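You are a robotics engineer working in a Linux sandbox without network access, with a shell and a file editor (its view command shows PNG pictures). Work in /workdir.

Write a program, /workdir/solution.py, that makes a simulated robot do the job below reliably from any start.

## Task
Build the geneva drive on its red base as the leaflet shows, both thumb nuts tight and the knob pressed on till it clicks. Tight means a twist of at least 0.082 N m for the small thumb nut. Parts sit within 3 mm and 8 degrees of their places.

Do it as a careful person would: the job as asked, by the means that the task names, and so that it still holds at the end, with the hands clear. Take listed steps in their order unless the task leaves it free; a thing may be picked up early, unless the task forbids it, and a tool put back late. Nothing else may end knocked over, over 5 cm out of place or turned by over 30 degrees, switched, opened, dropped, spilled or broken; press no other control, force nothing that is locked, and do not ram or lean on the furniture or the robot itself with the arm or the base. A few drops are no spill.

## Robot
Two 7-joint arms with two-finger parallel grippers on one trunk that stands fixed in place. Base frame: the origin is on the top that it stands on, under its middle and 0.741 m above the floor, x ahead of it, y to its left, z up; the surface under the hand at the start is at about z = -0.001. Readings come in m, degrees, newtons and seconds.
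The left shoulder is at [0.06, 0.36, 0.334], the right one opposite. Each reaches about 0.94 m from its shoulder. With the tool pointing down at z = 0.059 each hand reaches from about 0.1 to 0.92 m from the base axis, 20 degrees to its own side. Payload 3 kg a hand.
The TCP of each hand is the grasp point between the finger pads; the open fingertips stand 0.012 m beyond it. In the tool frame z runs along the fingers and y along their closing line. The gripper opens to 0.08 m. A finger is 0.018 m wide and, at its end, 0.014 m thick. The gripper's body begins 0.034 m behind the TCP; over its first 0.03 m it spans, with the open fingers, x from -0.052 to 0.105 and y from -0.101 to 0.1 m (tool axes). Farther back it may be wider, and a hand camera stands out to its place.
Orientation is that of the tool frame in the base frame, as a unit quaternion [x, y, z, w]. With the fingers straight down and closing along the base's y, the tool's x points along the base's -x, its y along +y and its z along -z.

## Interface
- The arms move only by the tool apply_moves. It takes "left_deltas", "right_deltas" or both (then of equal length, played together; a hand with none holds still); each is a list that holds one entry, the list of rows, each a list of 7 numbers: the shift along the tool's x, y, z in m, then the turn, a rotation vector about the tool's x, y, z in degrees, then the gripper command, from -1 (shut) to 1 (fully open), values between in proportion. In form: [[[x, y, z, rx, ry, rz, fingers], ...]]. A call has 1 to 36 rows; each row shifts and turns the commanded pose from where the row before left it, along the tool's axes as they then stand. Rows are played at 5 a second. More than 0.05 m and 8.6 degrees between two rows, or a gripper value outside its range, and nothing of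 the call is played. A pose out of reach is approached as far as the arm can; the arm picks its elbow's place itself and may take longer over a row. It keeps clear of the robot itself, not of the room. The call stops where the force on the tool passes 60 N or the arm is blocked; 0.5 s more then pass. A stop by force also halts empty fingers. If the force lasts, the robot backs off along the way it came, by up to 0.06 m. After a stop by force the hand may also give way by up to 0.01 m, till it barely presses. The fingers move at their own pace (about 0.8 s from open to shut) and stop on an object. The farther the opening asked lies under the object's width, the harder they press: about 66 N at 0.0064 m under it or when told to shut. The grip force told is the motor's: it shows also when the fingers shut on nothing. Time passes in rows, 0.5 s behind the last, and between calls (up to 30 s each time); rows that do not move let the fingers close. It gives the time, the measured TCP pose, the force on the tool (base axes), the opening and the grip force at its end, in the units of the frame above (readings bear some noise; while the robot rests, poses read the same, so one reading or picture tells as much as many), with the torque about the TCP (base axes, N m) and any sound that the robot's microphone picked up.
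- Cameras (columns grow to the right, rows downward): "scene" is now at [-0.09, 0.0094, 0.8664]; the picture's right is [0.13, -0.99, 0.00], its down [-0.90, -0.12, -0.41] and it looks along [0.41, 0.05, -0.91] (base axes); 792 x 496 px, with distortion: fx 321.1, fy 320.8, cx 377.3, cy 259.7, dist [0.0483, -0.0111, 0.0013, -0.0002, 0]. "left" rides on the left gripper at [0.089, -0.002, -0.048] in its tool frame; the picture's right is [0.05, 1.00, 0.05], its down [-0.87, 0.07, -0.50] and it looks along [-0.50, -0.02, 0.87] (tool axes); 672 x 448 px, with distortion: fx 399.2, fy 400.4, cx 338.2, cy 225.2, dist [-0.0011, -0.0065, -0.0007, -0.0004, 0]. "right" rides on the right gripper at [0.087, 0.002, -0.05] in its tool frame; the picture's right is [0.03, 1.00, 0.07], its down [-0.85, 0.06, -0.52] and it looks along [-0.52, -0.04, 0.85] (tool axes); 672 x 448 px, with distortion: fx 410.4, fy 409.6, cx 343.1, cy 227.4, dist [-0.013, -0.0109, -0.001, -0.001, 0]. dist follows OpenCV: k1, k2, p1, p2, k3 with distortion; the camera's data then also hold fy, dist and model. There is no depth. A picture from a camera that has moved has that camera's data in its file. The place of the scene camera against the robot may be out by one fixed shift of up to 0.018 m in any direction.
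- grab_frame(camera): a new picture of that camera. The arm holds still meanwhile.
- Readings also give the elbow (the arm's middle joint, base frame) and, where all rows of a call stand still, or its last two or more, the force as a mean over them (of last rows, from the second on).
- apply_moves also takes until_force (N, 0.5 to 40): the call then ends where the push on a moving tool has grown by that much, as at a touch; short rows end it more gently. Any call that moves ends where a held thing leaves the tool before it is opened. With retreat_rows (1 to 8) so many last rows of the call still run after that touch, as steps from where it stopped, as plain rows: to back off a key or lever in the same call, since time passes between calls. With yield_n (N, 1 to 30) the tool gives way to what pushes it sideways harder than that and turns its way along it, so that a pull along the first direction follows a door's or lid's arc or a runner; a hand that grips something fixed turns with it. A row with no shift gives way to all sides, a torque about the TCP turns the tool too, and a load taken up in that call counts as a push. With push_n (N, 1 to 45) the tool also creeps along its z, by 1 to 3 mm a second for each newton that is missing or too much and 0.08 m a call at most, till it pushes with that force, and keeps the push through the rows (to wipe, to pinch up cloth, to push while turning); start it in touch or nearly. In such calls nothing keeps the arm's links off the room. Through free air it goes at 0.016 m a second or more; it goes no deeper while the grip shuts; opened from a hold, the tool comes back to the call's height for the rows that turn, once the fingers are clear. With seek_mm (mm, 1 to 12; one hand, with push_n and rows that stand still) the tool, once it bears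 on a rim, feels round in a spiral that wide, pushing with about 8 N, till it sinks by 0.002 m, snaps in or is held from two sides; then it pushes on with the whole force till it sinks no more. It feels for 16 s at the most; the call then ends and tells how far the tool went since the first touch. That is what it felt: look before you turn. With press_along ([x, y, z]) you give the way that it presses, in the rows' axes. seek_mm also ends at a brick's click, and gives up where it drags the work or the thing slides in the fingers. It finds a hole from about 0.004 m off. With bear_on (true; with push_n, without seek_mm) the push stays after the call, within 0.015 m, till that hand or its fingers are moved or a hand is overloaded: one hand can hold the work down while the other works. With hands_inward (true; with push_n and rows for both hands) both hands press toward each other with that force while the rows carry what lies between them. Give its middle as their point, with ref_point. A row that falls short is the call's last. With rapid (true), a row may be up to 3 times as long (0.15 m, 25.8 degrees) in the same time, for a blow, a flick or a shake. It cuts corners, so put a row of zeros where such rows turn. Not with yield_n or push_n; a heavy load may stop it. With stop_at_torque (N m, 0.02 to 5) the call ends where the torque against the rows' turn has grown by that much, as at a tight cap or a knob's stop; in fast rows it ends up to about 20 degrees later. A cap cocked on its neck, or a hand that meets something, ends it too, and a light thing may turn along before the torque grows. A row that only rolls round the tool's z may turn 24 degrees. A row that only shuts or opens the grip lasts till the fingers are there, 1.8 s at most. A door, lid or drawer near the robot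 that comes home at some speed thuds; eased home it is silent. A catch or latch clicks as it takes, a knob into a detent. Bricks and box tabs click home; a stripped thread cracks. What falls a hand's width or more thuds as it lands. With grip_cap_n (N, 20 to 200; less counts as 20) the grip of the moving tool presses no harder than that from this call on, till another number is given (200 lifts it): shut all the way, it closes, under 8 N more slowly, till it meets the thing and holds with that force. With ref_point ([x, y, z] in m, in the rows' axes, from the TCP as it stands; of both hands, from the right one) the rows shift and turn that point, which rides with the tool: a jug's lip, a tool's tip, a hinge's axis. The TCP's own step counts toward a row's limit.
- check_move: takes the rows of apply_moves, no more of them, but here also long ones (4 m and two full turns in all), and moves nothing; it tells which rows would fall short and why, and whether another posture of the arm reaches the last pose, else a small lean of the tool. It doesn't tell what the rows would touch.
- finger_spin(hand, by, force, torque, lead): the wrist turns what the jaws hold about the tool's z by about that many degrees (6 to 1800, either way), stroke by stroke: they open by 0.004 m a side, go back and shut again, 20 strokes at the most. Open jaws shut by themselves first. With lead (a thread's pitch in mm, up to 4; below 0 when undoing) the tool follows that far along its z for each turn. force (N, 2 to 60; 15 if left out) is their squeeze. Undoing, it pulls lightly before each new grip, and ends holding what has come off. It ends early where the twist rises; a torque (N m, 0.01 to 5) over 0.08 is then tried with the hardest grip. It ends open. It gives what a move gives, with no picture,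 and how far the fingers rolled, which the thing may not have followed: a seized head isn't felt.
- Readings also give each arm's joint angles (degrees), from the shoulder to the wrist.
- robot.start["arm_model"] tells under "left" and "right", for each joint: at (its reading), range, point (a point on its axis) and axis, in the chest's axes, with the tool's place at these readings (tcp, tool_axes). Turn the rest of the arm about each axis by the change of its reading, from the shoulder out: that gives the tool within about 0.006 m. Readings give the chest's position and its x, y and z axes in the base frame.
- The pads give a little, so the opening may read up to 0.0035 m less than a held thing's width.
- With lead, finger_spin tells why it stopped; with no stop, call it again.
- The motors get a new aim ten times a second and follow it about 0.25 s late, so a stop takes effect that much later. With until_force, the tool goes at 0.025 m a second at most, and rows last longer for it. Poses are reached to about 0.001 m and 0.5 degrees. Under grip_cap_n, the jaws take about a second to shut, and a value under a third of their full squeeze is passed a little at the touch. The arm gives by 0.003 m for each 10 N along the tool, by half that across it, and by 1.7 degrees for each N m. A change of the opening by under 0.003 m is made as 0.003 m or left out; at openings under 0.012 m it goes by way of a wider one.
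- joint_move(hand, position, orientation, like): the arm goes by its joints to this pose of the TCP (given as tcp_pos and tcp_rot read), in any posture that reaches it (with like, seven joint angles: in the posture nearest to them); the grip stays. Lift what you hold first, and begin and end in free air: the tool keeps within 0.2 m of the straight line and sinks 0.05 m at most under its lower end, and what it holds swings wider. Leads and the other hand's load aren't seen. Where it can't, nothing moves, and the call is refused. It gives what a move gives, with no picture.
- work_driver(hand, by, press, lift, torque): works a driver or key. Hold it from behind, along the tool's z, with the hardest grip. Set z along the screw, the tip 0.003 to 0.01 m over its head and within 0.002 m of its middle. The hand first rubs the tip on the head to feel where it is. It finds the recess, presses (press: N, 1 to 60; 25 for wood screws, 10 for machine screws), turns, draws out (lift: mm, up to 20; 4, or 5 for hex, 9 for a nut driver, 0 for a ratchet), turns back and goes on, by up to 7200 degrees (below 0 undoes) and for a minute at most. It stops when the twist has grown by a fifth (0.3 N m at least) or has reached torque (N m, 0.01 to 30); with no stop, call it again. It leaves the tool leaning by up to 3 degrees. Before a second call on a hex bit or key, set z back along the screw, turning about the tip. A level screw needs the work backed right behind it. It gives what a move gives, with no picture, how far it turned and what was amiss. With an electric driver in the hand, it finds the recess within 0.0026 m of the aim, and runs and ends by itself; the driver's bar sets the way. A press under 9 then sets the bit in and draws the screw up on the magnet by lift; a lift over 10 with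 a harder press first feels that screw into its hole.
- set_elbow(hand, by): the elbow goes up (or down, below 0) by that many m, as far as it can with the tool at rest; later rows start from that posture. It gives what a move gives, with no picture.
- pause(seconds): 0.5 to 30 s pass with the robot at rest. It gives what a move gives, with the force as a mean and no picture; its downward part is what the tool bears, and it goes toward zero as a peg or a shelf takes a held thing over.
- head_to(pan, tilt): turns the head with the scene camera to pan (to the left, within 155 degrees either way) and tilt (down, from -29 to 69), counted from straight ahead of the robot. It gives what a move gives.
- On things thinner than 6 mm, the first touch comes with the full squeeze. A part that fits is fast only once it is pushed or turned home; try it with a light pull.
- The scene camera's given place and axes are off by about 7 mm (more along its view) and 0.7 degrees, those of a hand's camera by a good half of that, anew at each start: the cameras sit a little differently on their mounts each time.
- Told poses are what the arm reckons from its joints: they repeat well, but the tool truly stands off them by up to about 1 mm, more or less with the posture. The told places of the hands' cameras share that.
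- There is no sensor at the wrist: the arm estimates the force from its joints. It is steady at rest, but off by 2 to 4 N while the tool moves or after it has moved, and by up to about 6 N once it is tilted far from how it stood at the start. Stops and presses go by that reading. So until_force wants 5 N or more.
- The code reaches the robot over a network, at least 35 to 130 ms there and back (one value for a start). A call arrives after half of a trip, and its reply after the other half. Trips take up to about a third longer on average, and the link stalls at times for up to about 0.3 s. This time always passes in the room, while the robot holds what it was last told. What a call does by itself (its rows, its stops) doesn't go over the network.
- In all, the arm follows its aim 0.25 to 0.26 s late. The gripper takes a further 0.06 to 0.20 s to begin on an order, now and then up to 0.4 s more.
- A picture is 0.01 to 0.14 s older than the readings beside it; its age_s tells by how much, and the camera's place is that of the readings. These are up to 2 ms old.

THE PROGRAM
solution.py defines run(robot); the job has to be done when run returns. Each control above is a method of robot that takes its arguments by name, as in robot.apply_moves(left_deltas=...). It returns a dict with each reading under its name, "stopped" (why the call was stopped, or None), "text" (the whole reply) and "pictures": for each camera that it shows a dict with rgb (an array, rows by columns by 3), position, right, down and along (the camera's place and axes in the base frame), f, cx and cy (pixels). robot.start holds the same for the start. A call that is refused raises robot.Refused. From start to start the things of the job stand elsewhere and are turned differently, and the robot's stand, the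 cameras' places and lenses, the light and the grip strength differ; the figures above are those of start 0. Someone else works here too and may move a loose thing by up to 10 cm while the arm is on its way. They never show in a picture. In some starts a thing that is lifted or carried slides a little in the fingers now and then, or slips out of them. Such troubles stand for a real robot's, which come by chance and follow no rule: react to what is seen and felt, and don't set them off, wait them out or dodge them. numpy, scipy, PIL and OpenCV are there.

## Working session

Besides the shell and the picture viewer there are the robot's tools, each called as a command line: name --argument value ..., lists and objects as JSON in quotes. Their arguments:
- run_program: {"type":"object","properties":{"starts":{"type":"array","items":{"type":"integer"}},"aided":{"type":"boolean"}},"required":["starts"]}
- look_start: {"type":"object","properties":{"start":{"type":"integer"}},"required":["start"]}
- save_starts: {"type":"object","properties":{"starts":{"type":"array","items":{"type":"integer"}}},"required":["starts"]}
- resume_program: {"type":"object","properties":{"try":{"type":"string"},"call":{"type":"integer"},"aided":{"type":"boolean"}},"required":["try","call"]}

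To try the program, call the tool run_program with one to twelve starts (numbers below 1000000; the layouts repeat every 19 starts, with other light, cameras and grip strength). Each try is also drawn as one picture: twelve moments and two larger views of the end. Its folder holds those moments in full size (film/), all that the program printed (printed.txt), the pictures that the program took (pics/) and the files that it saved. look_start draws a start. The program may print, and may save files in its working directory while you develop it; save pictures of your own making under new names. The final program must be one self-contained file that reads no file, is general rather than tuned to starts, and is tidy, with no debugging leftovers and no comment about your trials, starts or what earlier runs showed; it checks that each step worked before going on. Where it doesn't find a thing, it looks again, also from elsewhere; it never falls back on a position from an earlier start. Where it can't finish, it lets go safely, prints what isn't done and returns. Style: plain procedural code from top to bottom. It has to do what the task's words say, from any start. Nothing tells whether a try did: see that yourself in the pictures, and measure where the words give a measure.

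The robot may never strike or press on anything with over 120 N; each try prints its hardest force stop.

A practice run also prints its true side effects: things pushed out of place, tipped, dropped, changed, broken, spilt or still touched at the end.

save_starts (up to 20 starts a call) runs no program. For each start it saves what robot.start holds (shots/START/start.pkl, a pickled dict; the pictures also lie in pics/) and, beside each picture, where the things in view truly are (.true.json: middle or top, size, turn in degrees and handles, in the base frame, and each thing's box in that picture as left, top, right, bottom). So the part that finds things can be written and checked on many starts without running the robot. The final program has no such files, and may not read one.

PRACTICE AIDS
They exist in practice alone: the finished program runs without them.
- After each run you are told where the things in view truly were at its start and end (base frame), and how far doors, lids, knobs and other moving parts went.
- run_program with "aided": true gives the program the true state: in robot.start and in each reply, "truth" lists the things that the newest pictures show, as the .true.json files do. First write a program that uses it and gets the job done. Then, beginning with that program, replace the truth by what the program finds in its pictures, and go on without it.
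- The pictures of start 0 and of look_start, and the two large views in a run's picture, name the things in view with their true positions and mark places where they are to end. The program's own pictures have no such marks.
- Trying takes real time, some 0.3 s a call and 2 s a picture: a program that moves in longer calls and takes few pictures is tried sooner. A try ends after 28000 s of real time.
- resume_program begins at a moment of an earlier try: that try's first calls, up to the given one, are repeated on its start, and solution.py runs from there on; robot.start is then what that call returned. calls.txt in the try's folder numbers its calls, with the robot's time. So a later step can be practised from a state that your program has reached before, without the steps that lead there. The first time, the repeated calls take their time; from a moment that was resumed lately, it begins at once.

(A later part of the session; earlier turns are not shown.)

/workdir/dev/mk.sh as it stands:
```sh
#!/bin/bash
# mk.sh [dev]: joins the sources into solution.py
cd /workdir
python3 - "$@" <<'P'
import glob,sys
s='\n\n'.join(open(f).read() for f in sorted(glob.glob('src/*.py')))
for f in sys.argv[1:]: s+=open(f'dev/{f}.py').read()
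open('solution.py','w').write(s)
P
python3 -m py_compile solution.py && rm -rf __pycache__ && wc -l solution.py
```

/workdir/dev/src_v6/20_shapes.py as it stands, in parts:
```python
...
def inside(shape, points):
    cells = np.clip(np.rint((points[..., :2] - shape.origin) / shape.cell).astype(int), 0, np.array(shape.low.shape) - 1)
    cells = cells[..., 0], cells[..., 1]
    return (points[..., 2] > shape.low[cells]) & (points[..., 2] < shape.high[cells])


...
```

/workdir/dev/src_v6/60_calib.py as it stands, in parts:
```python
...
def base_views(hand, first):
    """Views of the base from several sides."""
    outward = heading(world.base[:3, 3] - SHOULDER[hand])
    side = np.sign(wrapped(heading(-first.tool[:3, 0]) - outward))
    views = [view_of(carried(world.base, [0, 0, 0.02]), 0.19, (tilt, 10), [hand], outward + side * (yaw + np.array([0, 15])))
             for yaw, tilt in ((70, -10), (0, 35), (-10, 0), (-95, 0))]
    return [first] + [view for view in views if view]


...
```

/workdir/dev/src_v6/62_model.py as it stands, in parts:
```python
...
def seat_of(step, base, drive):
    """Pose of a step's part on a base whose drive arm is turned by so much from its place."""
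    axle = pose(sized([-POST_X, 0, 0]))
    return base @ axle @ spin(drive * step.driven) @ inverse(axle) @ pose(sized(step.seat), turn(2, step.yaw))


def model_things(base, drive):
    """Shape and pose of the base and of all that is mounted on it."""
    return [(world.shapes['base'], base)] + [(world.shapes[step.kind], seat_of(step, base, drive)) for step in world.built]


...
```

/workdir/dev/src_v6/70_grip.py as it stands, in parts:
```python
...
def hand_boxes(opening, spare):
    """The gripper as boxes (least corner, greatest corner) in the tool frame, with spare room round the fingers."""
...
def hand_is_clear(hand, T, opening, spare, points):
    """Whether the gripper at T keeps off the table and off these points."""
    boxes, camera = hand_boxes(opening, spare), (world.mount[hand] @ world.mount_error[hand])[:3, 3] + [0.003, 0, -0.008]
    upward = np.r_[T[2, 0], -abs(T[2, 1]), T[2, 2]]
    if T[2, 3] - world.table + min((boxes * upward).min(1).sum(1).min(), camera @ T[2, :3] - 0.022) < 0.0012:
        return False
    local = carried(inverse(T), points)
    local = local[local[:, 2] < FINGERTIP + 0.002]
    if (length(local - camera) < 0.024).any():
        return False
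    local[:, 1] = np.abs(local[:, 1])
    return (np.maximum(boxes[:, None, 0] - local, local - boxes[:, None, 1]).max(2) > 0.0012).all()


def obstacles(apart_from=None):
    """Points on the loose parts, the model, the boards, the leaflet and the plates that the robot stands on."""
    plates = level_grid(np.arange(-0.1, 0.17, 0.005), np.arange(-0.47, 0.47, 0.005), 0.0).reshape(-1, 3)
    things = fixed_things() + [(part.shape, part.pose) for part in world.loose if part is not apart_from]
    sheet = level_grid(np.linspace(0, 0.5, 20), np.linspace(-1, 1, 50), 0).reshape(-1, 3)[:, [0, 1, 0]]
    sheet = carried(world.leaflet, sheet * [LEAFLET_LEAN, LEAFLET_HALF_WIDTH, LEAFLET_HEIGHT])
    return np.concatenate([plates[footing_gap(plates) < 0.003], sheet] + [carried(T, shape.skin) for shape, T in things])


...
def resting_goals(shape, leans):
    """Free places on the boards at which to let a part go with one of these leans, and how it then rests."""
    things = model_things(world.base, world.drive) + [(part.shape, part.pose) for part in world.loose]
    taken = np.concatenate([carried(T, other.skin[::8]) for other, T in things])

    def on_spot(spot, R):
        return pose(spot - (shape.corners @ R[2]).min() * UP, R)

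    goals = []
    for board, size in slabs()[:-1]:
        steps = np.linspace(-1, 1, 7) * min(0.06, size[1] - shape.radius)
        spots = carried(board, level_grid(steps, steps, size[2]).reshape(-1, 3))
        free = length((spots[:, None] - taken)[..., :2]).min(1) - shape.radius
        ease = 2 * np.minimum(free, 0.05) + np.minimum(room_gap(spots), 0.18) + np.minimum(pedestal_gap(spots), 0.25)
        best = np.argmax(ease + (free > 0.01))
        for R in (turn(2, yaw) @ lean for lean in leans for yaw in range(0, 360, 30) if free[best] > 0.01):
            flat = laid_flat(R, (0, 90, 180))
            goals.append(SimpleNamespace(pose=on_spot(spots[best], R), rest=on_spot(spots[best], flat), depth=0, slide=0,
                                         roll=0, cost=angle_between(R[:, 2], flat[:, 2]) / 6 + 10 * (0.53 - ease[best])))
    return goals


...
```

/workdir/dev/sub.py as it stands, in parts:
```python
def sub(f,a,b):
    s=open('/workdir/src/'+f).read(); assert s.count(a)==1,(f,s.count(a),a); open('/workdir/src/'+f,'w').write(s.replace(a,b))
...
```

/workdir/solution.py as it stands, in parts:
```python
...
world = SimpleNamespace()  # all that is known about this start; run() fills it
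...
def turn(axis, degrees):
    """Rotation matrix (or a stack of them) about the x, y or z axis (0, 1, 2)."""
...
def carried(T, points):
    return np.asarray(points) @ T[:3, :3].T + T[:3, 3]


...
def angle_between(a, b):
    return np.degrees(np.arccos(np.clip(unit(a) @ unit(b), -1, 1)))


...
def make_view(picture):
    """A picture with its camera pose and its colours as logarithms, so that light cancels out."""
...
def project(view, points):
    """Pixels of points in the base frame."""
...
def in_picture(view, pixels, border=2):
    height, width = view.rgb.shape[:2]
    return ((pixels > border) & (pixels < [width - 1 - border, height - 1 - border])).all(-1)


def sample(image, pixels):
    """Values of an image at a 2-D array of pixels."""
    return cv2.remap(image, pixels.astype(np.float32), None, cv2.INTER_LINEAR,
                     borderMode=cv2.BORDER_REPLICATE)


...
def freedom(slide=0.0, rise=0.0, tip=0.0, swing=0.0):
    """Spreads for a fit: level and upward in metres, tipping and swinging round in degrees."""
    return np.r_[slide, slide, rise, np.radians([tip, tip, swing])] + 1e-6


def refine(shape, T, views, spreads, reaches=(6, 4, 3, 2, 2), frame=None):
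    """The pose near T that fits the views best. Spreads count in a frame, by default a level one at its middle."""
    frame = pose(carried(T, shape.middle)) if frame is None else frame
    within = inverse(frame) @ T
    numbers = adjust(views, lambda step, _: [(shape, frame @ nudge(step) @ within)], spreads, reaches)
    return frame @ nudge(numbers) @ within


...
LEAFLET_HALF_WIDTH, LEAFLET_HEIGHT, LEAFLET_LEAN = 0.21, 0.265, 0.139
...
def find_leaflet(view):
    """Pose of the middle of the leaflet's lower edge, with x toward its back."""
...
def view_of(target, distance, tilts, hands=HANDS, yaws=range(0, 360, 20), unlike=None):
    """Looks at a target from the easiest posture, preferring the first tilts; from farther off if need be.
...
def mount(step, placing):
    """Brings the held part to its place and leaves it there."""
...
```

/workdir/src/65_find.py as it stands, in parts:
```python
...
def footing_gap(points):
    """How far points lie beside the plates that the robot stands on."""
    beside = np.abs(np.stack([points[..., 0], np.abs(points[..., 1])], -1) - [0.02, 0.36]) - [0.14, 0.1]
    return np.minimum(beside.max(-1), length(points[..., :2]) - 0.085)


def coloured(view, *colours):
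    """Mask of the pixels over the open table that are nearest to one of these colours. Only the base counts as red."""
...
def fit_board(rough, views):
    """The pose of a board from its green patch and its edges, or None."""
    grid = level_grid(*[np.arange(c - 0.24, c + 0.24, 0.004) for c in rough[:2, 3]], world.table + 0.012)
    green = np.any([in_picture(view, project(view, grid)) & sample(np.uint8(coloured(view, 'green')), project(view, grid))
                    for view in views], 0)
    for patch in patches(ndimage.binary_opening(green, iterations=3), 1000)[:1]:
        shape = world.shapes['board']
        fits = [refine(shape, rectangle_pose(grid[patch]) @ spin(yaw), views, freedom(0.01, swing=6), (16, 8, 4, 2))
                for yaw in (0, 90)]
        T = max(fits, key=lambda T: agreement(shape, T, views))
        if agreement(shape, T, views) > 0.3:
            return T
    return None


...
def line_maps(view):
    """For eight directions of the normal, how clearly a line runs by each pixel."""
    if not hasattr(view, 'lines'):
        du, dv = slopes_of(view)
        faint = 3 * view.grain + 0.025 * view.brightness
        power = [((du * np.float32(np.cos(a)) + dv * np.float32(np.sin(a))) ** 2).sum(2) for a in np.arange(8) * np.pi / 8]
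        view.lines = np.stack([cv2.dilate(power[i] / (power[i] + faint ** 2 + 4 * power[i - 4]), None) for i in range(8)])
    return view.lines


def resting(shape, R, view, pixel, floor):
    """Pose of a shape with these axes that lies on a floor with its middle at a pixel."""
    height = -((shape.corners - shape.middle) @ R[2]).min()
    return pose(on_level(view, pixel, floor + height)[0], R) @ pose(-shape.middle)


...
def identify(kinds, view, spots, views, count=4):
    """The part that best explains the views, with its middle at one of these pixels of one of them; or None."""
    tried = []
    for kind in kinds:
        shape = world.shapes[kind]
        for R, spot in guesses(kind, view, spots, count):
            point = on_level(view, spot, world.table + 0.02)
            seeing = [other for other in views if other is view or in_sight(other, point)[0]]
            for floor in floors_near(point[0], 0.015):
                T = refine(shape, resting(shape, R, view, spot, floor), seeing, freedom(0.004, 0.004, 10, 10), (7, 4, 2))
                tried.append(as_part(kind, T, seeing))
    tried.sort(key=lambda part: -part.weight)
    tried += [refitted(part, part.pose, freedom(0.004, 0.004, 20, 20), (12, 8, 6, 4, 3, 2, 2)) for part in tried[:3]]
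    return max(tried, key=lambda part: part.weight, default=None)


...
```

```bash
cd /workdir && cat > /tmp/e2.py <<'E'
exec(open('dev/sub.py').read())
sub('20_shapes.py', """    cells = np.clip(np.rint((points[..., :2] - shape.origin) / shape.cell).astype(int), 0, np.array(shape.low.shape) - 1)
    cells = cells[..., 0], cells[..., 1]
""", """    cells = np.rint((points[..., :2] - shape.origin) / shape.cell).astype(int)
    cells = tuple(np.clip(cells[..., k], 0, count - 1) for k, count in enumerate(shape.low.shape))
""")
sub('60_calib.py', """    views = [view_of(carried(world.base, [0, 0, 0.02]), 0.19, (tilt, 10), [hand], outward + side * (yaw + np.array([0, 15])))
""", """    middle = carried(world.base, [0, 0, 0.02])
    views = [view_of(middle, 0.19, (tilt, 10), [hand], outward + side * (yaw + np.array([0, 15])))
""")
sub('62_model.py', """    return [(world.shapes['base'], base)] + [(world.shapes[step.kind], seat_of(step, base, drive)) for step in world.built]
""", """    mounted = [(world.shapes[step.kind], seat_of(step, base, drive)) for step in world.built]
    return [(world.shapes['base'], base)] + mounted
""")
sub('65_find.py', """    green = np.any([in_picture(view, project(view, grid)) & sample(np.uint8(coloured(view, 'green')), project(view, grid))
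                    for view in views], 0)
""", """    green = np.zeros(grid.shape[:2], bool)
    for view in views:
        pixels = project(view, grid)
        green |= in_picture(view, pixels) & (sample(np.uint8(coloured(view, 'green')), pixels) > 0)
""")
sub('65_find.py', """        power = [((du * np.float32(np.cos(a)) + dv * np.float32(np.sin(a))) ** 2).sum(2) for a in np.arange(8) * np.pi / 8]
        view.lines = np.stack([cv2.dilate(power[i] / (power[i] + faint ** 2 + 4 * power[i - 4]), None) for i in range(8)])
""", """        normals = np.float32(turn(2, np.arange(8) * 22.5)[:, :2, 0])
        power = [((du * u + dv * v) ** 2).sum(2) for u, v in normals]
        view.lines = np.stack([cv2.dilate(power[i] / (power[i] + faint ** 2 + 4 * power[i - 4]), None)
                               for i in range(8)])
""")
sub('65_find.py', """                T = refine(shape, resting(shape, R, view, spot, floor), seeing, freedom(0.004, 0.004, 10, 10), (7, 4, 2))
                tried.append""", """                T = resting(shape, R, view, spot, floor)
                T = refine(shape, T, seeing, freedom(0.004, 0.004, 10, 10), (7, 4, 2))
                tried.append""")
sub('70_grip.py', """    boxes, camera = hand_boxes(opening, spare), (world.mount[hand] @ world.mount_error[hand])[:3, 3] + [0.003, 0, -0.008]
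""", """    boxes = hand_boxes(opening, spare)
    camera = (world.mount[hand] @ world.mount_error[hand])[:3, 3] + [0.003, 0, -0.008]
""")
sub('70_grip.py', """    return np.concatenate([plates[footing_gap(plates) < 0.003], sheet] + [carried(T, shape.skin) for shape, T in things])
""", """    skins = [carried(T, shape.skin) for shape, T in things]
    return np.concatenate([plates[footing_gap(plates) < 0.003], sheet, *skins])
""")
sub('70_grip.py', """            goals.append(SimpleNamespace(pose=on_spot(spots[best], R), rest=on_spot(spots[best], flat), depth=0, slide=0,
                                         roll=0, cost=angle_between(R[:, 2], flat[:, 2]) / 6 + 10 * (0.53 - ease[best])))
""", """            cost = angle_between(R[:, 2], flat[:, 2]) / 6 + 10 * (0.53 - ease[best])
            goals.append(SimpleNamespace(pose=on_spot(spots[best], R), rest=on_spot(spots[best], flat),
                                         depth=0, slide=0, roll=0, cost=cost))
""")
E
python3 /tmp/e2.py && awk 'length>120{print FILENAME": "FNR": "length}' src/*.py; dev/mk.sh && python3 -m pyflakes solution.py 2>&1 | head
cat > dev/t58.py <<'E'
import sys,glob,json,numpy as np,cv2
from PIL import Image
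sys.path.insert(0,'/workdir')
exec(''.join(open(f).read()+'\n' for f in sorted(glob.glob('/workdir/src/*.py'))))
tiles=[]
for r in sorted(glob.glob('runs/035_*')):
    f=sorted(glob.glob(r+'/pics/*scene.png'))[-1]
    d=json.load(open(f[:-4]+'.json')); d['rgb']=np.array(Image.open(f).convert('RGB'))
    v=make_view(d); world.table=0
    T,c=find_leaflet(v)
    a,b=np.meshgrid(np.linspace(1.05,-1.05,420),np.linspace(1.05,-0.05,300))
    P=carried(T,np.stack([b*LEAFLET_LEAN,a*LEAFLET_HALF_WIDTH,b*LEAFLET_HEIGHT],-1))
    tiles.append(cv2.remap(d['rgb'],project(v,P).astype(np.float32),None,cv2.INTER_CUBIC))
Image.fromarray(np.vstack([np.hstack(tiles[i:i+4]) for i in range(0,12,4)])).save('dev/a.png')
E
python3 dev/t58.py
```

```text
2016 solution.py
python3.13: No module named pyflakes
```

View /workdir/dev/a.png

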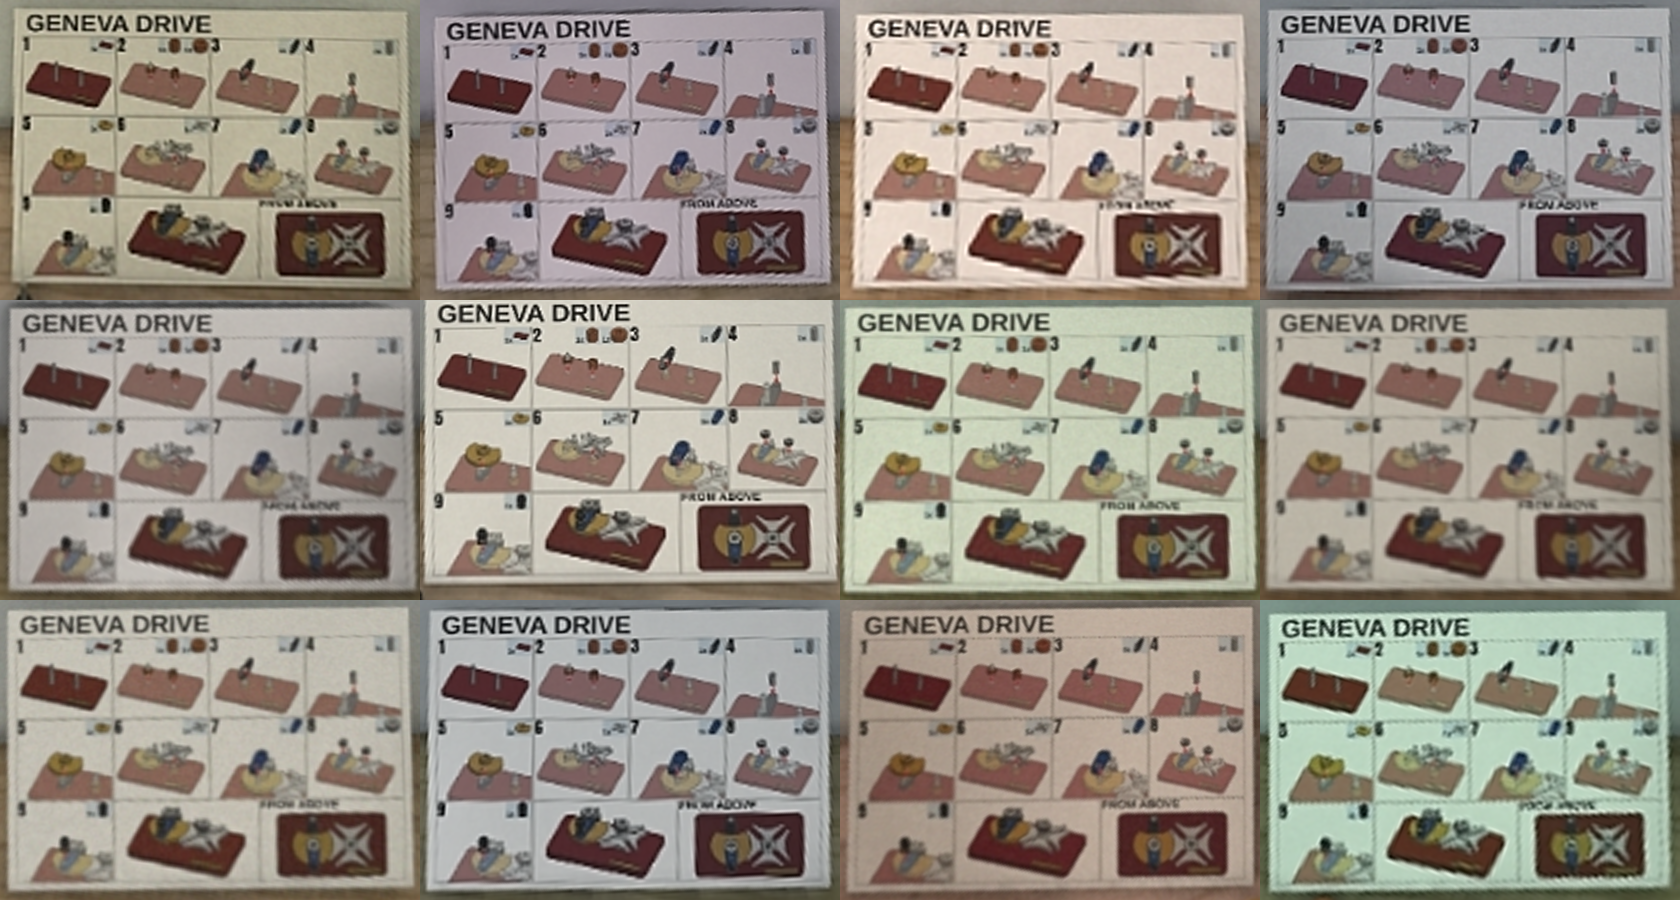

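```bash
cd /workdir && dev/mk.sh rec
```

```text
2127 solution.py
```

run_program --starts '[222,223,224,225,226,227,228,229,230,231,232,233]'

```text
start 222: the program ran to its end; ended at 991 s after 446 calls; force stops 0; side effects: none; picture: runs/039_start222/film.png
truly, at the start (base frame, m): model base middle [0.297, -0.087, 0.041], turned -146.0 degrees; short collar middle [0.297, -0.358, 0.019], turned -106.0 degrees; tall collar middle [0.233, 0.292, 0.024], turned 41.0 degrees; drive arm middle [0.327, 0.117, 0.034], turned 51.0 degrees; drive pin middle [0.358, 0.339, 0.013], turned -42.0 degrees; lock cam middle [0.333, 0.264, 0.024], turned 51.0 degrees; star wheel middle [0.257, -0.275, 0.023], turned 138.0 degrees; blue crank middle [0.344, -0.312, 0.023], turned -166.0 degrees; small thumb nut middle [0.257, 0.156, 0.021], turned 96.0 degrees; small thumb nut middle [0.412, -0.2, 0.021], turned -102.0 degrees; crank knob middle [0.425, -0.289, 0.022], turned 32.0 degrees; geneva drive leaflet middle [0.609, -0.017, 0.132], turned -90.0 degrees; star board middle [0.339, -0.291, 0.006], turned -76.0 degrees; cam board middle [0.328, 0.212, 0.006], turned -86.0 degrees
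truly, at the end (base frame, m): model base middle [0.297, -0.087, 0.041], turned -146.0 degrees; drive arm middle [0.336, -0.078, 0.049], turned -56.0 degrees; drive pin middle [0.357, -0.11, 0.043], turned -81.0 degrees; lock cam middle [0.325, -0.061, 0.05], turned -56.0 degrees; star wheel middle [0.267, -0.107, 0.05], turned -146.0 degrees; blue crank middle [0.316, -0.048, 0.072], turned -56.0 degrees; small thumb nut middle [0.328, -0.066, 0.083], turned -16.0 degrees; small thumb nut middle [0.267, -0.107, 0.071], turned -167.0 degrees; crank knob middle [0.302, -0.028, 0.088], turned 85.0 degrees
the crank slipped out of the fingers
the crank slipped out of the fingers
The geneva drive is built.

start 223: the program ran to its end; ended at 1144 s after 485 calls; force stops 0; side effects: none; picture: runs/039_start223/film.png
truly, at the start (base frame, m): model base middle [0.282, -0.105, 0.029], turned -77.0 degrees; short collar middle [0.246, 0.154, 0.009], turned -40.0 degrees; tall collar middle [0.214, 0.197, 0.015], turned -3.0 degrees; drive arm middle [0.201, 0.284, 0.02], turned -109.0 degrees; drive pin middle [0.159, 0.085, 0.009], turned -14.0 degrees; lock cam middle [0.254, 0.101, 0.014], turned -9.0 degrees; star wheel middle [0.288, -0.307, 0.013], turned -97.0 degrees; blue crank middle [0.468, -0.363, 0.013], turned -7.0 degrees; small thumb nut middle [0.329, -0.446, 0.012], turned 145.0 degrees; small thumb nut middle [0.346, -0.246, 0.012], turned 102.0 degrees; crank knob middle [0.31, -0.395, 0.012], turned 53.0 degrees; geneva drive leaflet middle [0.563, -0.035, 0.125], turned -85.0 degrees; star board middle [0.348, -0.336, -0.002], turned -62.0 degrees
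truly, at the end (base frame, m): model base middle [0.281, -0.104, 0.029], turned -77.0 degrees; short collar middle [0.274, -0.073, 0.011], turned -60.0 degrees; drive arm middle [0.287, -0.07, 0.036], turned 13.0 degrees; drive pin middle [0.319, -0.062, 0.031], turned -92.0 degrees; lock cam middle [0.269, -0.074, 0.037], turned 13.0 degrees; star wheel middle [0.289, -0.136, 0.037], turned -77.0 degrees; blue crank middle [0.256, -0.077, 0.057], turned 13.0 degrees; small thumb nut middle [0.274, -0.072, 0.066], turned 7.0 degrees; small thumb nut middle [0.289, -0.136, 0.055], turned -142.0 degrees; crank knob middle [0.234, -0.081, 0.071], turned 16.0 degrees
The geneva drive is built.

start 224: the program ran to its end; ended at 904 s after 402 calls; force stops 0; side effects: none; picture: runs/039_start224/film.png
truly, at the start (base frame, m): model base middle [0.356, 0.058, 0.033], turned 34.0 degrees; short collar middle [0.3, 0.32, 0.011], turned 127.0 degrees; tall collar middle [0.468, 0.392, 0.017], turned -51.0 degrees; drive arm middle [0.424, 0.377, 0.026], turned -78.0 degrees; drive pin middle [0.312, 0.245, 0.011], turned -124.0 degrees; lock cam middle [0.492, 0.323, 0.016], turned 90.0 degrees; star wheel middle [0.319, -0.151, 0.015], turned 167.0 degrees; blue crank middle [0.419, -0.181, 0.015], turned -63.0 degrees; small thumb nut middle [0.392, -0.357, 0.014], turned -51.0 degrees; small thumb nut middle [0.2, -0.285, 0.014], turned -136.0 degrees; crank knob middle [0.411, -0.234, 0.015], turned 135.0 degrees; geneva drive leaflet middle [0.644, 0.099, 0.125], turned -100.0 degrees; star board middle [0.312, -0.249, -0.001], turned -97.0 degrees; cam board middle [0.389, 0.31, -0.001], turned -88.0 degrees
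truly, at the end (base frame, m): model base middle [0.355, 0.057, 0.033], turned 33.0 degrees; tall collar middle [0.384, 0.077, 0.019], turned -108.0 degrees; drive arm middle [0.319, 0.049, 0.04], turned 123.0 degrees; drive pin middle [0.299, 0.08, 0.034], turned -130.0 degrees; lock cam middle [0.329, 0.033, 0.041], turned 124.0 degrees; star wheel middle [0.384, 0.076, 0.041], turned -146.0 degrees; blue crank middle [0.338, 0.021, 0.062], turned 124.0 degrees; small thumb nut middle [0.384, 0.077, 0.061], turned -65.0 degrees; small thumb nut middle [0.326, 0.038, 0.072], turned 147.0 degrees; crank knob middle [0.351, 0.001, 0.077], turned -5.0 degrees
The geneva drive is built.

start 225: the program ran to its end; ended at 1024 s after 477 calls; force stops 0; side effects: none; picture: runs/039_start225/film.png
truly, at the start (base frame, m): model base middle [0.29, 0.026, 0.029], turned 158.0 degrees; short collar middle [0.482, 0.17, 0.009], turned -132.0 degrees; tall collar middle [0.396, 0.208, 0.014], turned -35.0 degrees; drive arm middle [0.311, 0.218, 0.022], turned 149.0 degrees; drive pin middle [0.432, 0.382, 0.003], turned -9.0 degrees; lock cam middle [0.518, 0.257, 0.014], turned -164.0 degrees; star wheel middle [0.264, -0.166, 0.013], turned -69.0 degrees; blue crank middle [0.424, -0.172, 0.009], turned -124.0 degrees; small thumb nut middle [0.395, -0.238, 0.011], turned -150.0 degrees; small thumb nut middle [0.376, -0.317, 0.011], turned 147.0 degrees; crank knob middle [0.322, -0.271, 0.012], turned -63.0 degrees; cam board middle [0.415, 0.242, -0.003], turned -102.0 degrees; geneva drive leaflet middle [0.605, -0.024, 0.123], turned -104.0 degrees; star board middle [0.292, -0.25, -0.003], turned -100.0 degrees
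truly, at the end (base frame, m): model base middle [0.29, 0.027, 0.029], turned 158.0 degrees; drive arm middle [0.317, 0.002, 0.036], turned -111.0 degrees; drive pin middle [0.305, -0.031, 0.031], turned -54.0 degrees; lock cam middle [0.324, 0.019, 0.037], turned -109.0 degrees; star wheel middle [0.259, 0.039, 0.037], turned -21.0 degrees; blue crank middle [0.329, 0.033, 0.058], turned -112.0 degrees; small thumb nut middle [0.322, 0.014, 0.067], turned -136.0 degrees; small thumb nut middle [0.259, 0.039, 0.056], turned 103.0 degrees; crank knob middle [0.337, 0.054, 0.072], turned 89.0 degrees
the tall collar slipped out of the fingers
the tall collar is no longer where it was
The geneva drive is built.

start 226: the program ran to its end; ended at 981 s after 667 calls; force stops 0; side effects: none; picture: runs/039_start226/film.png
truly, at the start (base frame, m): model base middle [0.348, 0.019, 0.03], turned 174.0 degrees; short collar middle [0.372, -0.274, 0.009], turned -120.0 degrees; tall collar middle [0.368, 0.365, 0.015], turned 162.0 degrees; drive arm middle [0.255, 0.304, 0.023], turned -16.0 degrees; drive pin middle [0.363, 0.209, 0.003], turned -156.0 degrees; lock cam middle [0.264, 0.376, 0.014], turned 110.0 degrees; star wheel middle [0.336, -0.151, 0.013], turned -84.0 degrees; blue crank middle [0.411, -0.164, 0.013], turned -74.0 degrees; small thumb nut middle [0.201, -0.27, 0.003], turned 84.0 degrees; small thumb nut middle [0.317, 0.408, 0.011], turned 10.0 degrees; crank knob middle [0.446, -0.285, 0.012], turned -38.0 degrees; geneva drive leaflet middle [0.62, 0.01, 0.123], turned -94.0 degrees; star board middle [0.348, -0.211, -0.003], turned -98.0 degrees; cam board middle [0.35, 0.347, -0.003], turned -86.0 degrees
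truly, at the end (base frame, m): model base middle [0.348, 0.019, 0.03], turned 174.0 degrees; tall collar middle [0.314, 0.022, 0.017], turned 121.0 degrees; drive arm middle [0.381, 0.002, 0.038], turned -96.0 degrees; drive pin middle [0.513, 0.108, -0.004], turned 67.0 degrees; lock cam middle [0.264, 0.376, 0.014], turned 110.0 degrees; star wheel middle [0.336, -0.151, 0.013], turned -84.0 degrees; blue crank middle [0.411, -0.164, 0.013], turned -74.0 degrees; small thumb nut middle [0.201, -0.27, 0.003], turned 84.0 degrees; small thumb nut middle [0.317, 0.408, 0.011], turned 10.0 degrees; crank knob middle [0.446, -0.285, 0.012], turned -38.0 degrees
the drive pin slipped out of the fingers
no hand can take the drive pin as it lies
no hand can take the drive pin as it lies
no hand can take the drive pin as it lies
no hand can take the drive pin as it lies
no hand can take the drive pin as it lies
no hand can take the drive pin as it lies
no hand can take the drive pin as it lies
no hand can take the drive pin as it lies
no hand can take the drive pin as it lies
no hand can take the drive pin as it lies
no hand can take the drive pin as it lies
no hand can take the drive pin as it lies
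no hand can take the drive pin as it lies
no hand can take the drive pin as it lies
no hand can take the drive pin as it lies
Stopped: the drive pin could not be mounted. Not mounted: drive pin, lock cam, star wheel, crank, nut, nut, knob

start 227: the program ran to its end; ended at 1114 s after 631 calls; force stops 0; side effects: none; picture: runs/039_start227/film.png
truly, at the start (base frame, m): model base middle [0.267, 0.106, 0.033], turned -76.0 degrees; short collar middle [0.282, -0.086, 0.012], turned 10.0 degrees; tall collar middle [0.211, -0.235, 0.017], turned -21.0 degrees; drive arm middle [0.226, -0.162, 0.026], turned 59.0 degrees; drive pin middle [0.392, -0.258, 0.018], turned 126.0 degrees; lock cam middle [0.354, -0.121, 0.017], turned -118.0 degrees; star wheel middle [0.289, 0.389, 0.016], turned -12.0 degrees; blue crank middle [0.386, 0.426, 0.016], turned -14.0 degrees; small thumb nut middle [0.387, 0.379, 0.014], turned 71.0 degrees; small thumb nut middle [0.441, -0.204, 0.002], turned 106.0 degrees; crank knob middle [0.268, -0.268, 0.015], turned -33.0 degrees; geneva drive leaflet middle [0.583, 0.193, 0.126], turned -89.0 degrees; cam board middle [0.289, -0.173, -0.001], turned -95.0 degrees; star board middle [0.336, 0.356, -0.001], turned -95.0 degrees
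truly, at the end (base frame, m): model base middle [0.267, 0.106, 0.033], turned -76.0 degrees; drive arm middle [0.272, 0.143, 0.041], turned 13.0 degrees; drive pin middle [0.308, 0.151, 0.035], turned 152.0 degrees; lock cam middle [0.253, 0.139, 0.042], turned 13.0 degrees; star wheel middle [0.276, 0.072, 0.042], turned 13.0 degrees; blue crank middle [0.239, 0.136, 0.063], turned 13.0 degrees; small thumb nut middle [0.259, 0.141, 0.073], turned -35.0 degrees; small thumb nut middle [0.275, -0.11, 0.014], turned 136.0 degrees; crank knob middle [0.269, -0.269, 0.015], turned -33.0 degrees
Stopped: the nut could not be mounted. Not mounted: nut, knob

start 228: the program ran to its end; ended at 1159 s after 533 calls; force stops 0; side effects: none; picture: runs/039_start228/film.png
truly, at the start (base frame, m): model base middle [0.27, 0.07, 0.039], turned -123.0 degrees; short collar middle [0.249, 0.401, 0.018], turned 180.0 degrees; tall collar middle [0.388, 0.424, 0.023], turned 64.0 degrees; drive arm middle [0.435, 0.403, 0.032], turned -82.0 degrees; drive pin middle [0.278, 0.475, 0.012], turned -114.0 degrees; lock cam middle [0.345, 0.235, 0.02], turned -67.0 degrees; star wheel middle [0.223, -0.088, 0.022], turned 3.0 degrees; blue crank middle [0.317, -0.162, 0.022], turned 92.0 degrees; small thumb nut middle [0.116, -0.136, 0.02], turned -13.0 degrees; small thumb nut middle [0.108, -0.204, 0.02], turned 107.0 degrees; crank knob middle [0.324, -0.354, 0.009], turned -35.0 degrees; geneva drive leaflet middle [0.524, -0.039, 0.132], turned -103.0 degrees; cam board middle [0.356, 0.352, 0.006], turned -78.0 degrees
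truly, at the end (base frame, m): model base middle [0.27, 0.07, 0.039], turned -123.0 degrees; tall collar middle [0.251, 0.041, 0.025], turned 3.0 degrees; drive arm middle [0.301, 0.092, 0.046], turned -32.0 degrees; drive pin middle [0.331, 0.073, 0.041], turned -174.0 degrees; lock cam middle [0.285, 0.102, 0.047], turned -32.0 degrees; star wheel middle [0.252, 0.041, 0.047], turned 57.0 degrees; blue crank middle [0.272, 0.11, 0.068], turned -33.0 degrees; small thumb nut middle [0.251, 0.041, 0.067], turned -49.0 degrees; small thumb nut middle [0.289, 0.099, 0.078], turned -108.0 degrees; crank knob middle [0.252, 0.123, 0.083], turned 92.0 degrees
the short collar slipped out of the fingers
the star wheel slipped out of the fingers
joint_move was refused: it found no way there; nothing moved
The geneva drive is built.

start 229: the program ran to its end; ended at 1037 s after 465 calls; force stops 0; side effects: none; picture: runs/039_start229/film.png
truly, at the start (base frame, m): model base middle [0.358, 0.011, 0.032], turned -93.0 degrees; short collar middle [0.252, 0.249, 0.01], turned -133.0 degrees; tall collar middle [0.174, 0.226, 0.016], turned -81.0 degrees; drive arm middle [0.385, 0.181, 0.025], turned -153.0 degrees; drive pin middle [0.208, 0.175, 0.009], turned -2.0 degrees; lock cam middle [0.202, 0.339, 0.015], turned -160.0 degrees; star wheel middle [0.288, -0.213, 0.014], turned 98.0 degrees; blue crank middle [0.419, -0.226, 0.014], turned 171.0 degrees; small thumb nut middle [0.422, -0.275, 0.013], turned -167.0 degrees; small thumb nut middle [0.411, -0.179, 0.013], turned 35.0 degrees; crank knob middle [0.5, -0.303, 0.013], turned -154.0 degrees; star board middle [0.385, -0.281, -0.003], turned -66.0 degrees; geneva drive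 leaflet middle [0.597, 0.045, 0.123], turned -74.0 degrees
truly, at the end (base frame, m): model base middle [0.357, 0.011, 0.032], turned -93.0 degrees; drive arm middle [0.373, 0.047, 0.04], turned -2.0 degrees; drive pin middle [0.41, 0.046, 0.034], turned -33.0 degrees; lock cam middle [0.353, 0.047, 0.041], turned -1.0 degrees; star wheel middle [0.355, -0.025, 0.041], turned 87.0 degrees; blue crank middle [0.338, 0.048, 0.063], turned 0.0 degrees; small thumb nut middle [0.359, 0.048, 0.073], turned -131.0 degrees; small thumb nut middle [0.355, -0.025, 0.061], turned 7.0 degrees; crank knob middle [0.313, 0.047, 0.078], turned 67.0 degrees
the fingers do not get round the lock cam
the nut slipped out of the fingers
The geneva drive is built.

start 230: the program ran to its end; ended at 1045 s after 460 calls; force stops 0; side effects: none; picture: runs/039_start230/film.png
truly, at the start (base frame, m): model base middle [0.351, 0.02, 0.03], turned -71.0 degrees; short collar middle [0.335, 0.258, 0.009], turned -49.0 degrees; tall collar middle [0.464, 0.377, 0.014], turned 96.0 degrees; drive arm middle [0.434, 0.225, 0.023], turned -62.0 degrees; drive pin middle [0.354, 0.205, 0.003], turned -174.0 degrees; lock cam middle [0.549, 0.356, 0.014], turned -102.0 degrees; star wheel middle [0.2, -0.244, 0.013], turned -109.0 degrees; blue crank middle [0.351, -0.225, 0.013], turned 92.0 degrees; small thumb nut middle [0.292, -0.266, 0.011], turned 152.0 degrees; small thumb nut middle [0.232, -0.142, 0.011], turned 29.0 degrees; crank knob middle [0.368, -0.328, 0.012], turned 0.0 degrees; geneva drive leaflet middle [0.562, -0.094, 0.123], turned -103.0 degrees; star board middle [0.28, -0.248, -0.003], turned -107.0 degrees; cam board middle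 [0.415, 0.306, -0.003], turned -111.0 degrees
truly, at the end (base frame, m): model base middle [0.35, 0.02, 0.03], turned -70.0 degrees; tall collar middle [0.362, -0.012, 0.016], turned 59.0 degrees; drive arm middle [0.352, 0.057, 0.037], turned 19.0 degrees; drive pin middle [0.385, 0.069, 0.031], turned 173.0 degrees; lock cam middle [0.334, 0.051, 0.038], turned 18.0 degrees; star wheel middle [0.362, -0.012, 0.038], turned -71.0 degrees; blue crank middle [0.32, 0.046, 0.059], turned 18.0 degrees; small thumb nut middle [0.339, 0.053, 0.069], turned 93.0 degrees; small thumb nut middle [0.362, -0.012, 0.057], turned 119.0 degrees; crank knob middle [0.298, 0.039, 0.074], turned 42.0 degrees
the tall collar slipped out of the fingers
The geneva drive is built.

start 231: the program ran to its end; ended at 1334 s after 750 calls; force stops 0; side effects: none; picture: runs/039_start231/film.png
truly, at the start (base frame, m): model base middle [0.33, -0.011, 0.035], turned -173.0 degrees; short collar middle [0.38, 0.4, 0.014], turned 34.0 degrees; tall collar middle [0.338, 0.406, 0.019], turned -1.0 degrees; drive arm middle [0.249, 0.321, 0.028], turned -175.0 degrees; drive pin middle [0.386, 0.197, 0.009], turned 164.0 degrees; lock cam middle [0.248, 0.2, 0.017], turned -156.0 degrees; star wheel middle [0.267, -0.133, 0.017], turned -173.0 degrees; blue crank middle [0.257, -0.297, 0.018], turned 89.0 degrees; small thumb nut middle [0.452, -0.296, 0.008], turned -163.0 degrees; small thumb nut middle [0.365, -0.249, 0.017], turned -103.0 degrees; crank knob middle [0.273, -0.205, 0.017], turned 149.0 degrees; geneva drive leaflet middle [0.595, -0.014, 0.129], turned -88.0 degrees; star board middle [0.327, -0.241, 0.002], turned -93.0 degrees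; cam board middle [0.326, 0.317, 0.002], turned -82.0 degrees
truly, at the end (base frame, m): 
the nut slipped out of the fingers
the left arm was stopped: stopped (left hand): the held thing left the tool; the commanded pose is now the measured one
Stopped: the nut could not be mounted. Not mounted: nut, knob

start 232: the program ran to its end; ended at 1429 s after 656 calls; force stops 0; side effects: none; picture: runs/039_start232/film.png
truly, at the start (base frame, m): model base middle [0.286, 0.069, 0.03], turned -134.0 degrees; short collar middle [0.181, 0.298, 0.011], turned 12.0 degrees; tall collar middle [0.175, 0.231, 0.004], turned -102.0 degrees; drive arm middle [0.32, 0.245, 0.024], turned 129.0 degrees; drive pin middle [0.264, 0.192, 0.005], turned 91.0 degrees; lock cam middle [0.252, 0.412, 0.014], turned 50.0 degrees; star wheel middle [0.296, -0.166, 0.014], turned 125.0 degrees; blue crank middle [0.482, -0.169, 0.014], turned 91.0 degrees; small thumb nut middle [0.282, -0.263, 0.005], turned -138.0 degrees; small thumb nut middle [0.442, -0.258, 0.013], turned 170.0 degrees; crank knob middle [0.387, -0.262, 0.014], turned 21.0 degrees; geneva drive leaflet middle [0.534, 0.204, 0.126], turned -76.0 degrees; star board middle [0.4, -0.224, -0.001], turned -79.0 degrees
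truly, at the end (base frame, m): model base middle [0.286, 0.071, 0.03], turned -134.0 degrees; tall collar middle [0.264, 0.047, 0.018], turned -136.0 degrees; drive arm middle [0.318, 0.086, 0.037], turned -42.0 degrees; drive pin middle [0.344, 0.063, 0.032], turned 34.0 degrees; lock cam middle [0.305, 0.097, 0.038], turned -43.0 degrees; star wheel middle [0.264, 0.047, 0.038], turned 136.0 degrees; blue crank middle [0.295, 0.107, 0.058], turned -43.0 degrees; small thumb nut middle [0.264, 0.047, 0.056], turned 152.0 degrees; small thumb nut middle [0.309, 0.094, 0.067], turned -49.0 degrees; crank knob middle [0.279, 0.122, 0.072], turned 96.0 degrees
the lock cam is not found
The geneva drive is built.

start 233: the program ran to its end; ended at 988 s after 412 calls; force stops 0; side effects: none; picture: runs/039_start233/film.png
truly, at the start (base frame, m): model base middle [0.247, -0.02, 0.041], turned 30.0 degrees; short collar middle [0.212, 0.187, 0.018], turned -39.0 degrees; tall collar middle [0.397, -0.192, 0.024], turned -142.0 degrees; drive arm middle [0.373, -0.298, 0.033], turned 59.0 degrees; drive pin middle [0.416, -0.417, 0.025], turned -137.0 degrees; lock cam middle [0.504, -0.304, 0.024], turned -13.0 degrees; star wheel middle [0.085, 0.179, 0.022], turned 61.0 degrees; blue crank middle [0.208, 0.269, 0.022], turned -145.0 degrees; small thumb nut middle [0.155, 0.116, 0.021], turned -63.0 degrees; small thumb nut middle [0.362, -0.232, 0.021], turned -43.0 degrees; crank knob middle [0.39, -0.434, 0.022], turned 46.0 degrees; geneva drive leaflet middle [0.477, 0.166, 0.131], turned -59.0 degrees; cam board middle [0.437, -0.29, 0.005], turned -59.0 degrees
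truly, at the end (base frame, m): model base middle [0.247, -0.019, 0.041], turned 30.0 degrees; tall collar middle [0.279, -0.001, 0.026], turned 8.0 degrees; drive arm middle [0.209, -0.025, 0.048], turned 120.0 degrees; drive pin middle [0.19, 0.008, 0.042], turned 141.0 degrees; lock cam middle [0.219, -0.042, 0.049], turned 119.0 degrees; star wheel middle [0.279, 0.0, 0.049], turned 120.0 degrees; blue crank middle [0.226, -0.056, 0.071], turned 120.0 degrees; small thumb nut middle [0.279, 0.0, 0.07], turned 151.0 degrees; small thumb nut middle [0.216, -0.037, 0.082], turned 176.0 degrees; crank knob middle [0.238, -0.077, 0.087], turned -48.0 degrees
The geneva drive is built.
```

```bash
cd /workdir && grep -n "drive pin" runs/039_start226/debug.txt | cut -c1-260 | head -14; echo; sed -n '/The crank is in place/,$p' runs/039_start227/debug.txt | grep -v finger_spin | cut -c1-220 | head -70
```

```text
3:[45 t64 v17] survey [ 0.35  0.35 -0.01] [('lock cam', [264.0, 375.0, 14.0], 412), ('tall collar', [367.0, 364.0, 15.0], 187), ('drive arm', [255.0, 302.0, 24.0], 304), ('nut', [318.0, 407.0, 11.0], 85), ('drive pin', [365.0, 208.0, 2.0], 58)]
38:[122 t191 v34] close drive pin ('drive pin', array([362.66, 208.59,   4.05]), 'lean', 0, 'weight', 72)
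39:[122 t191 v34] take drive pin left tilt 0 w 10.2 cost 1.0 [ 26.   3.   1. 166.  -0.  11. -79.]
42:[135 t211 v35] EXC joint_move the drive pin slipped out of the fingers stopped (left hand): the held thing left the tool; the commanded pose is now the measured one thud
43:[135 t211 v35] PRINT the drive pin slipped out of the fingers
45:[138 t213 v37]     on_post drive pin None
47:[140 t215 v38]     on_post drive pin None
48:[148 t222 v42] survey [0.41 0.13 0.14] [('drive pin', [512.0, 109.0, -2.0], 78), ('nut', [650.0, 212.0, 6.0], 12)]
49:[154 t235 v44] close drive pin ('drive pin', array([513.54, 107.35,  -3.71]), 'lean', 90, 'weight', 65)
51:[154 t235 v44] PRINT no hand can take the drive pin as it lies
53:[161 t242 v46]     on_post drive pin None
55:[163 t245 v47]     on_post drive pin None
57:[180 t265 v55] survey [ 0.35  0.35 -0.01] [('lock cam', [265.0, 375.0, 15.0], 779), ('nut', [317.0, 407.0, 12.0], 189), ('drive pin', [516.0, 108.0, -5.0], 58), ('drive pin', [550.0, 220.0, -1.0], 19), ('drive pin', [550.0, 220.0, -1.0], 19)]
58:[192 t283 v57] close drive pin ('drive pin', array([513.68, 107.53,  -3.74]), 'lean', 90, 'weight', 95)

[249 t370 v53] PRINT The crank is in place.
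[253 t375 v55] close nut ('nut', array([387.56, 378.25,  13.91]), 'lean', 0, 'weight', 277)
[253 t375 v55] take nut left tilt 0 w 26.4 cost 0.7 [-11.   1.   8. 168.  -1.  11.   1.]
[257 t382 v56]     take share 0.67 [ 0.43 -0.21  0.17]
[260 t386 v56]    taken gap 25.5
[270 t399 v57]     held [0.56, 0.57] [ 0.61  0.09 -0.2 ] [ 0.01 -0.86  0.1 ] gap 25.5
[270 t399 v57]     model 0.66 3575 [ 0.33 -0.21  0.41] [-0.01 -0.06 -0.05] drive -0.5
[271 t401 v57]     screw to [258.43 140.38  82.42]
[272 t402 v57]     apply_moves {'until_force': 6} [258.6 140.2  91.5] F [-2.5, 1.3, 0.4] stopped in row 5 (left hand): the force on the tool changed by as much as was asked; the c  
[307 t635 v58]     model 0.64 2834 [-0.12  0.18 -0.11] [ 0.05 -0.1  -0.02] drive -0.4
[307 t635 v58]     on_post nut (0.7, 0.9)
[307 t635 v58] PRINT The nut is in place.
[317 t649 v60] close nut ('nut', array([ 441.07, -204.21,    1.57]), 'lean', 180, 'weight', 270)
[317 t649 v60] RESCUE True
[317 t649 v60] take nut right tilt -180 w 26.2 cost 0.2 [ 20.  10.   2. 154.  -1.  16. -37.]
[321 t655 v61]     take share 0.49 [0.05 0.74 0.05]
[324 t659 v61]    taken gap 25.2
[324 t659 v61] set_down [ 0.35 -0.16  0.02] 180
[327 t662 v62]     held [0.51, 0.58] [-0.45 -0.17 -0.09] [-0.05  0.16  0.14] gap 25.2
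[335 t674 v64] close nut ('nut', array([ 348.93, -159.59,   14.01]), 'lean', 180, 'weight', 269)
[335 t674 v64] RESCUE True
[335 t674 v64] take nut right tilt -180 w 26.3 cost 0.5 [ 34.   4.   1. 164.  -0.  12. -55.]
[339 t681 v65]     take share 0.49 [-0.37  0.66  0.09]
[342 t685 v65]    taken gap 25.2
[342 t685 v65] set_down [ 0.27 -0.11  0.02] 180
[345 t688 v66]     held [0.52, 0.57] [-0.59 -0.01 -0.09] [-0.01  0.37  0.08] gap 25.2
[347 t694 v66]     apply_moves {'until_force': 7} [ 273.3 -111.9   19. ] F [-0.4, -0.3, -1.4] stopped in row 9 (right hand): the force on the tool changed by as much as was asked; the   
[353 t700 v68] close nut ('nut', array([ 273.09, -113.2 ,   13.9 ]), 'lean', 180, 'weight', 344)
[353 t700 v68] RESCUE True
[353 t700 v68] take nut right tilt -180 w 26.3 cost 0.5 [ 54.   1.  -5. 169.   0.  11. -41.]
[357 t706 v69]     take share 0.49 [0.08 0.32 0.  ]
[360 t711 v69]    taken gap 25.2
[360 t711 v69] set_down [ 0.35 -0.16  0.02] 180
[363 t714 v70]     held [0.55, 0.61] [-0.75 -0.04 -0.37] [-0.02  0.54  0.32] gap 25.2
[365 t719 v70]     apply_moves {'until_force': 7} [ 349.4 -158.8   20.2] F [-1.4, -1.1, -0.5] stopped in row 9 (right hand): the force on the tool changed by as much as was asked; the   
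[371 t725 v72] close nut ('nut', array([ 349.24, -159.92,   14.01]), 'lean', 180, 'weight', 284)
[371 t725 v72] RESCUE True
[371 t725 v72] take nut right tilt -180 w 26.2 cost 0.3 [ 33.   4.   2. 164.  -0.  12. -25.]
[375 t732 v73]     take share 0.52 [0.55 0.84 0.16]
[378 t736 v73]    taken gap 25.2
[378 t736 v73] set_down [ 0.27 -0.11  0.02] 180
[381 t740 v74]     held [0.5, 0.55] [-0.14 -0.13  0.18] [-0.05  0.08  0.25] gap 25.2
[383 t745 v74]     apply_moves {'until_force': 7} [ 272.7 -112.6   20.3] F [-1.2, -1.2, 2.1] stopped in row 9 (right hand): the force on the tool changed by as much as was asked; the   
[389 t751 v76] close nut ('nut', array([ 272.46, -113.23,   13.96]), 'lean', 180, 'weight', 355)
[389 t751 v76] RESCUE True
[389 t751 v76] take nut left tilt 180 w 26.2 cost 0.7 [  66.   21.    0.  133.   -0.   25. -129.]
[402 t771 v77]     take share 0.51 [-2.46  0.27  0.09]
[405 t776 v77]    taken gap 25.8
[405 t776 v77] set_down [ 0.35 -0.16  0.02] 180
[408 t778 v78]     held [0.57, 0.59] [-0.67 -0.08  0.05] [-0.02  0.28 -0.03] gap 25.8
[416 t790 v80] close nut ('nut', array([ 351.11, -159.95,   13.97]), 'lean', 180, 'weight', 239)
[416 t790 v80] RESCUE True
[416 t790 v80] take nut left tilt -180 w 26.3 cost 0.6 [ 64.  30.  -3. 117.   3.  33.  89.]
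[420 t799 v81]     take share 0.55 [1.43 1.45 0.17]
[423 t803 v81]    taken gap 25.2
[423 t803 v81] set_down [ 0.27 -0.11  0.02] 180
[426 t806 v82]     held [0.56, 0.58] [-0.06  0.14  0.02] [0.02 0.05 0.01] gap 25.2
[434 t818 v84] close nut ('nut', array([ 272.52, -112.06,   13.99]), 'lean', 180, 'weight', 362)
[434 t818 v84] RESCUE True
[434 t818 v84] take nut left tilt 180 w 26.3 cost 1.1 [  51.   22.   14.  133.  -12.   26. -181.]
[438 t828 v85]     take share 0.53 [-0.55  1.11  0.1 ]
[441 t833 v85]    taken gap 25.8
[441 t833 v85] set_down [ 0.35 -0.16  0.02] 180
[444 t836 v86]     held [0.58, 0.6] [-0.36  0.11 -0.24] [ 0.03  0.06 -0.03] gap 25.8
[452 t847 v88] close nut ('nut', array([ 349.9 , -158.89,   13.97]), 'lean', 180, 'weight', 247)
[452 t847 v88] RESCUE True
[452 t847 v88] take nut right tilt -180 w 26.2 cost 0.5 [ 34.   4.   1. 164.  -0.  12. -25.]
[462 t863 v89]     take share 0.5 [ 1.74 -0.09  0.12]
[465 t867 v89]    taken gap 25.2
[465 t867 v89] set_down [ 0.27 -0.11  0.02] 180
```

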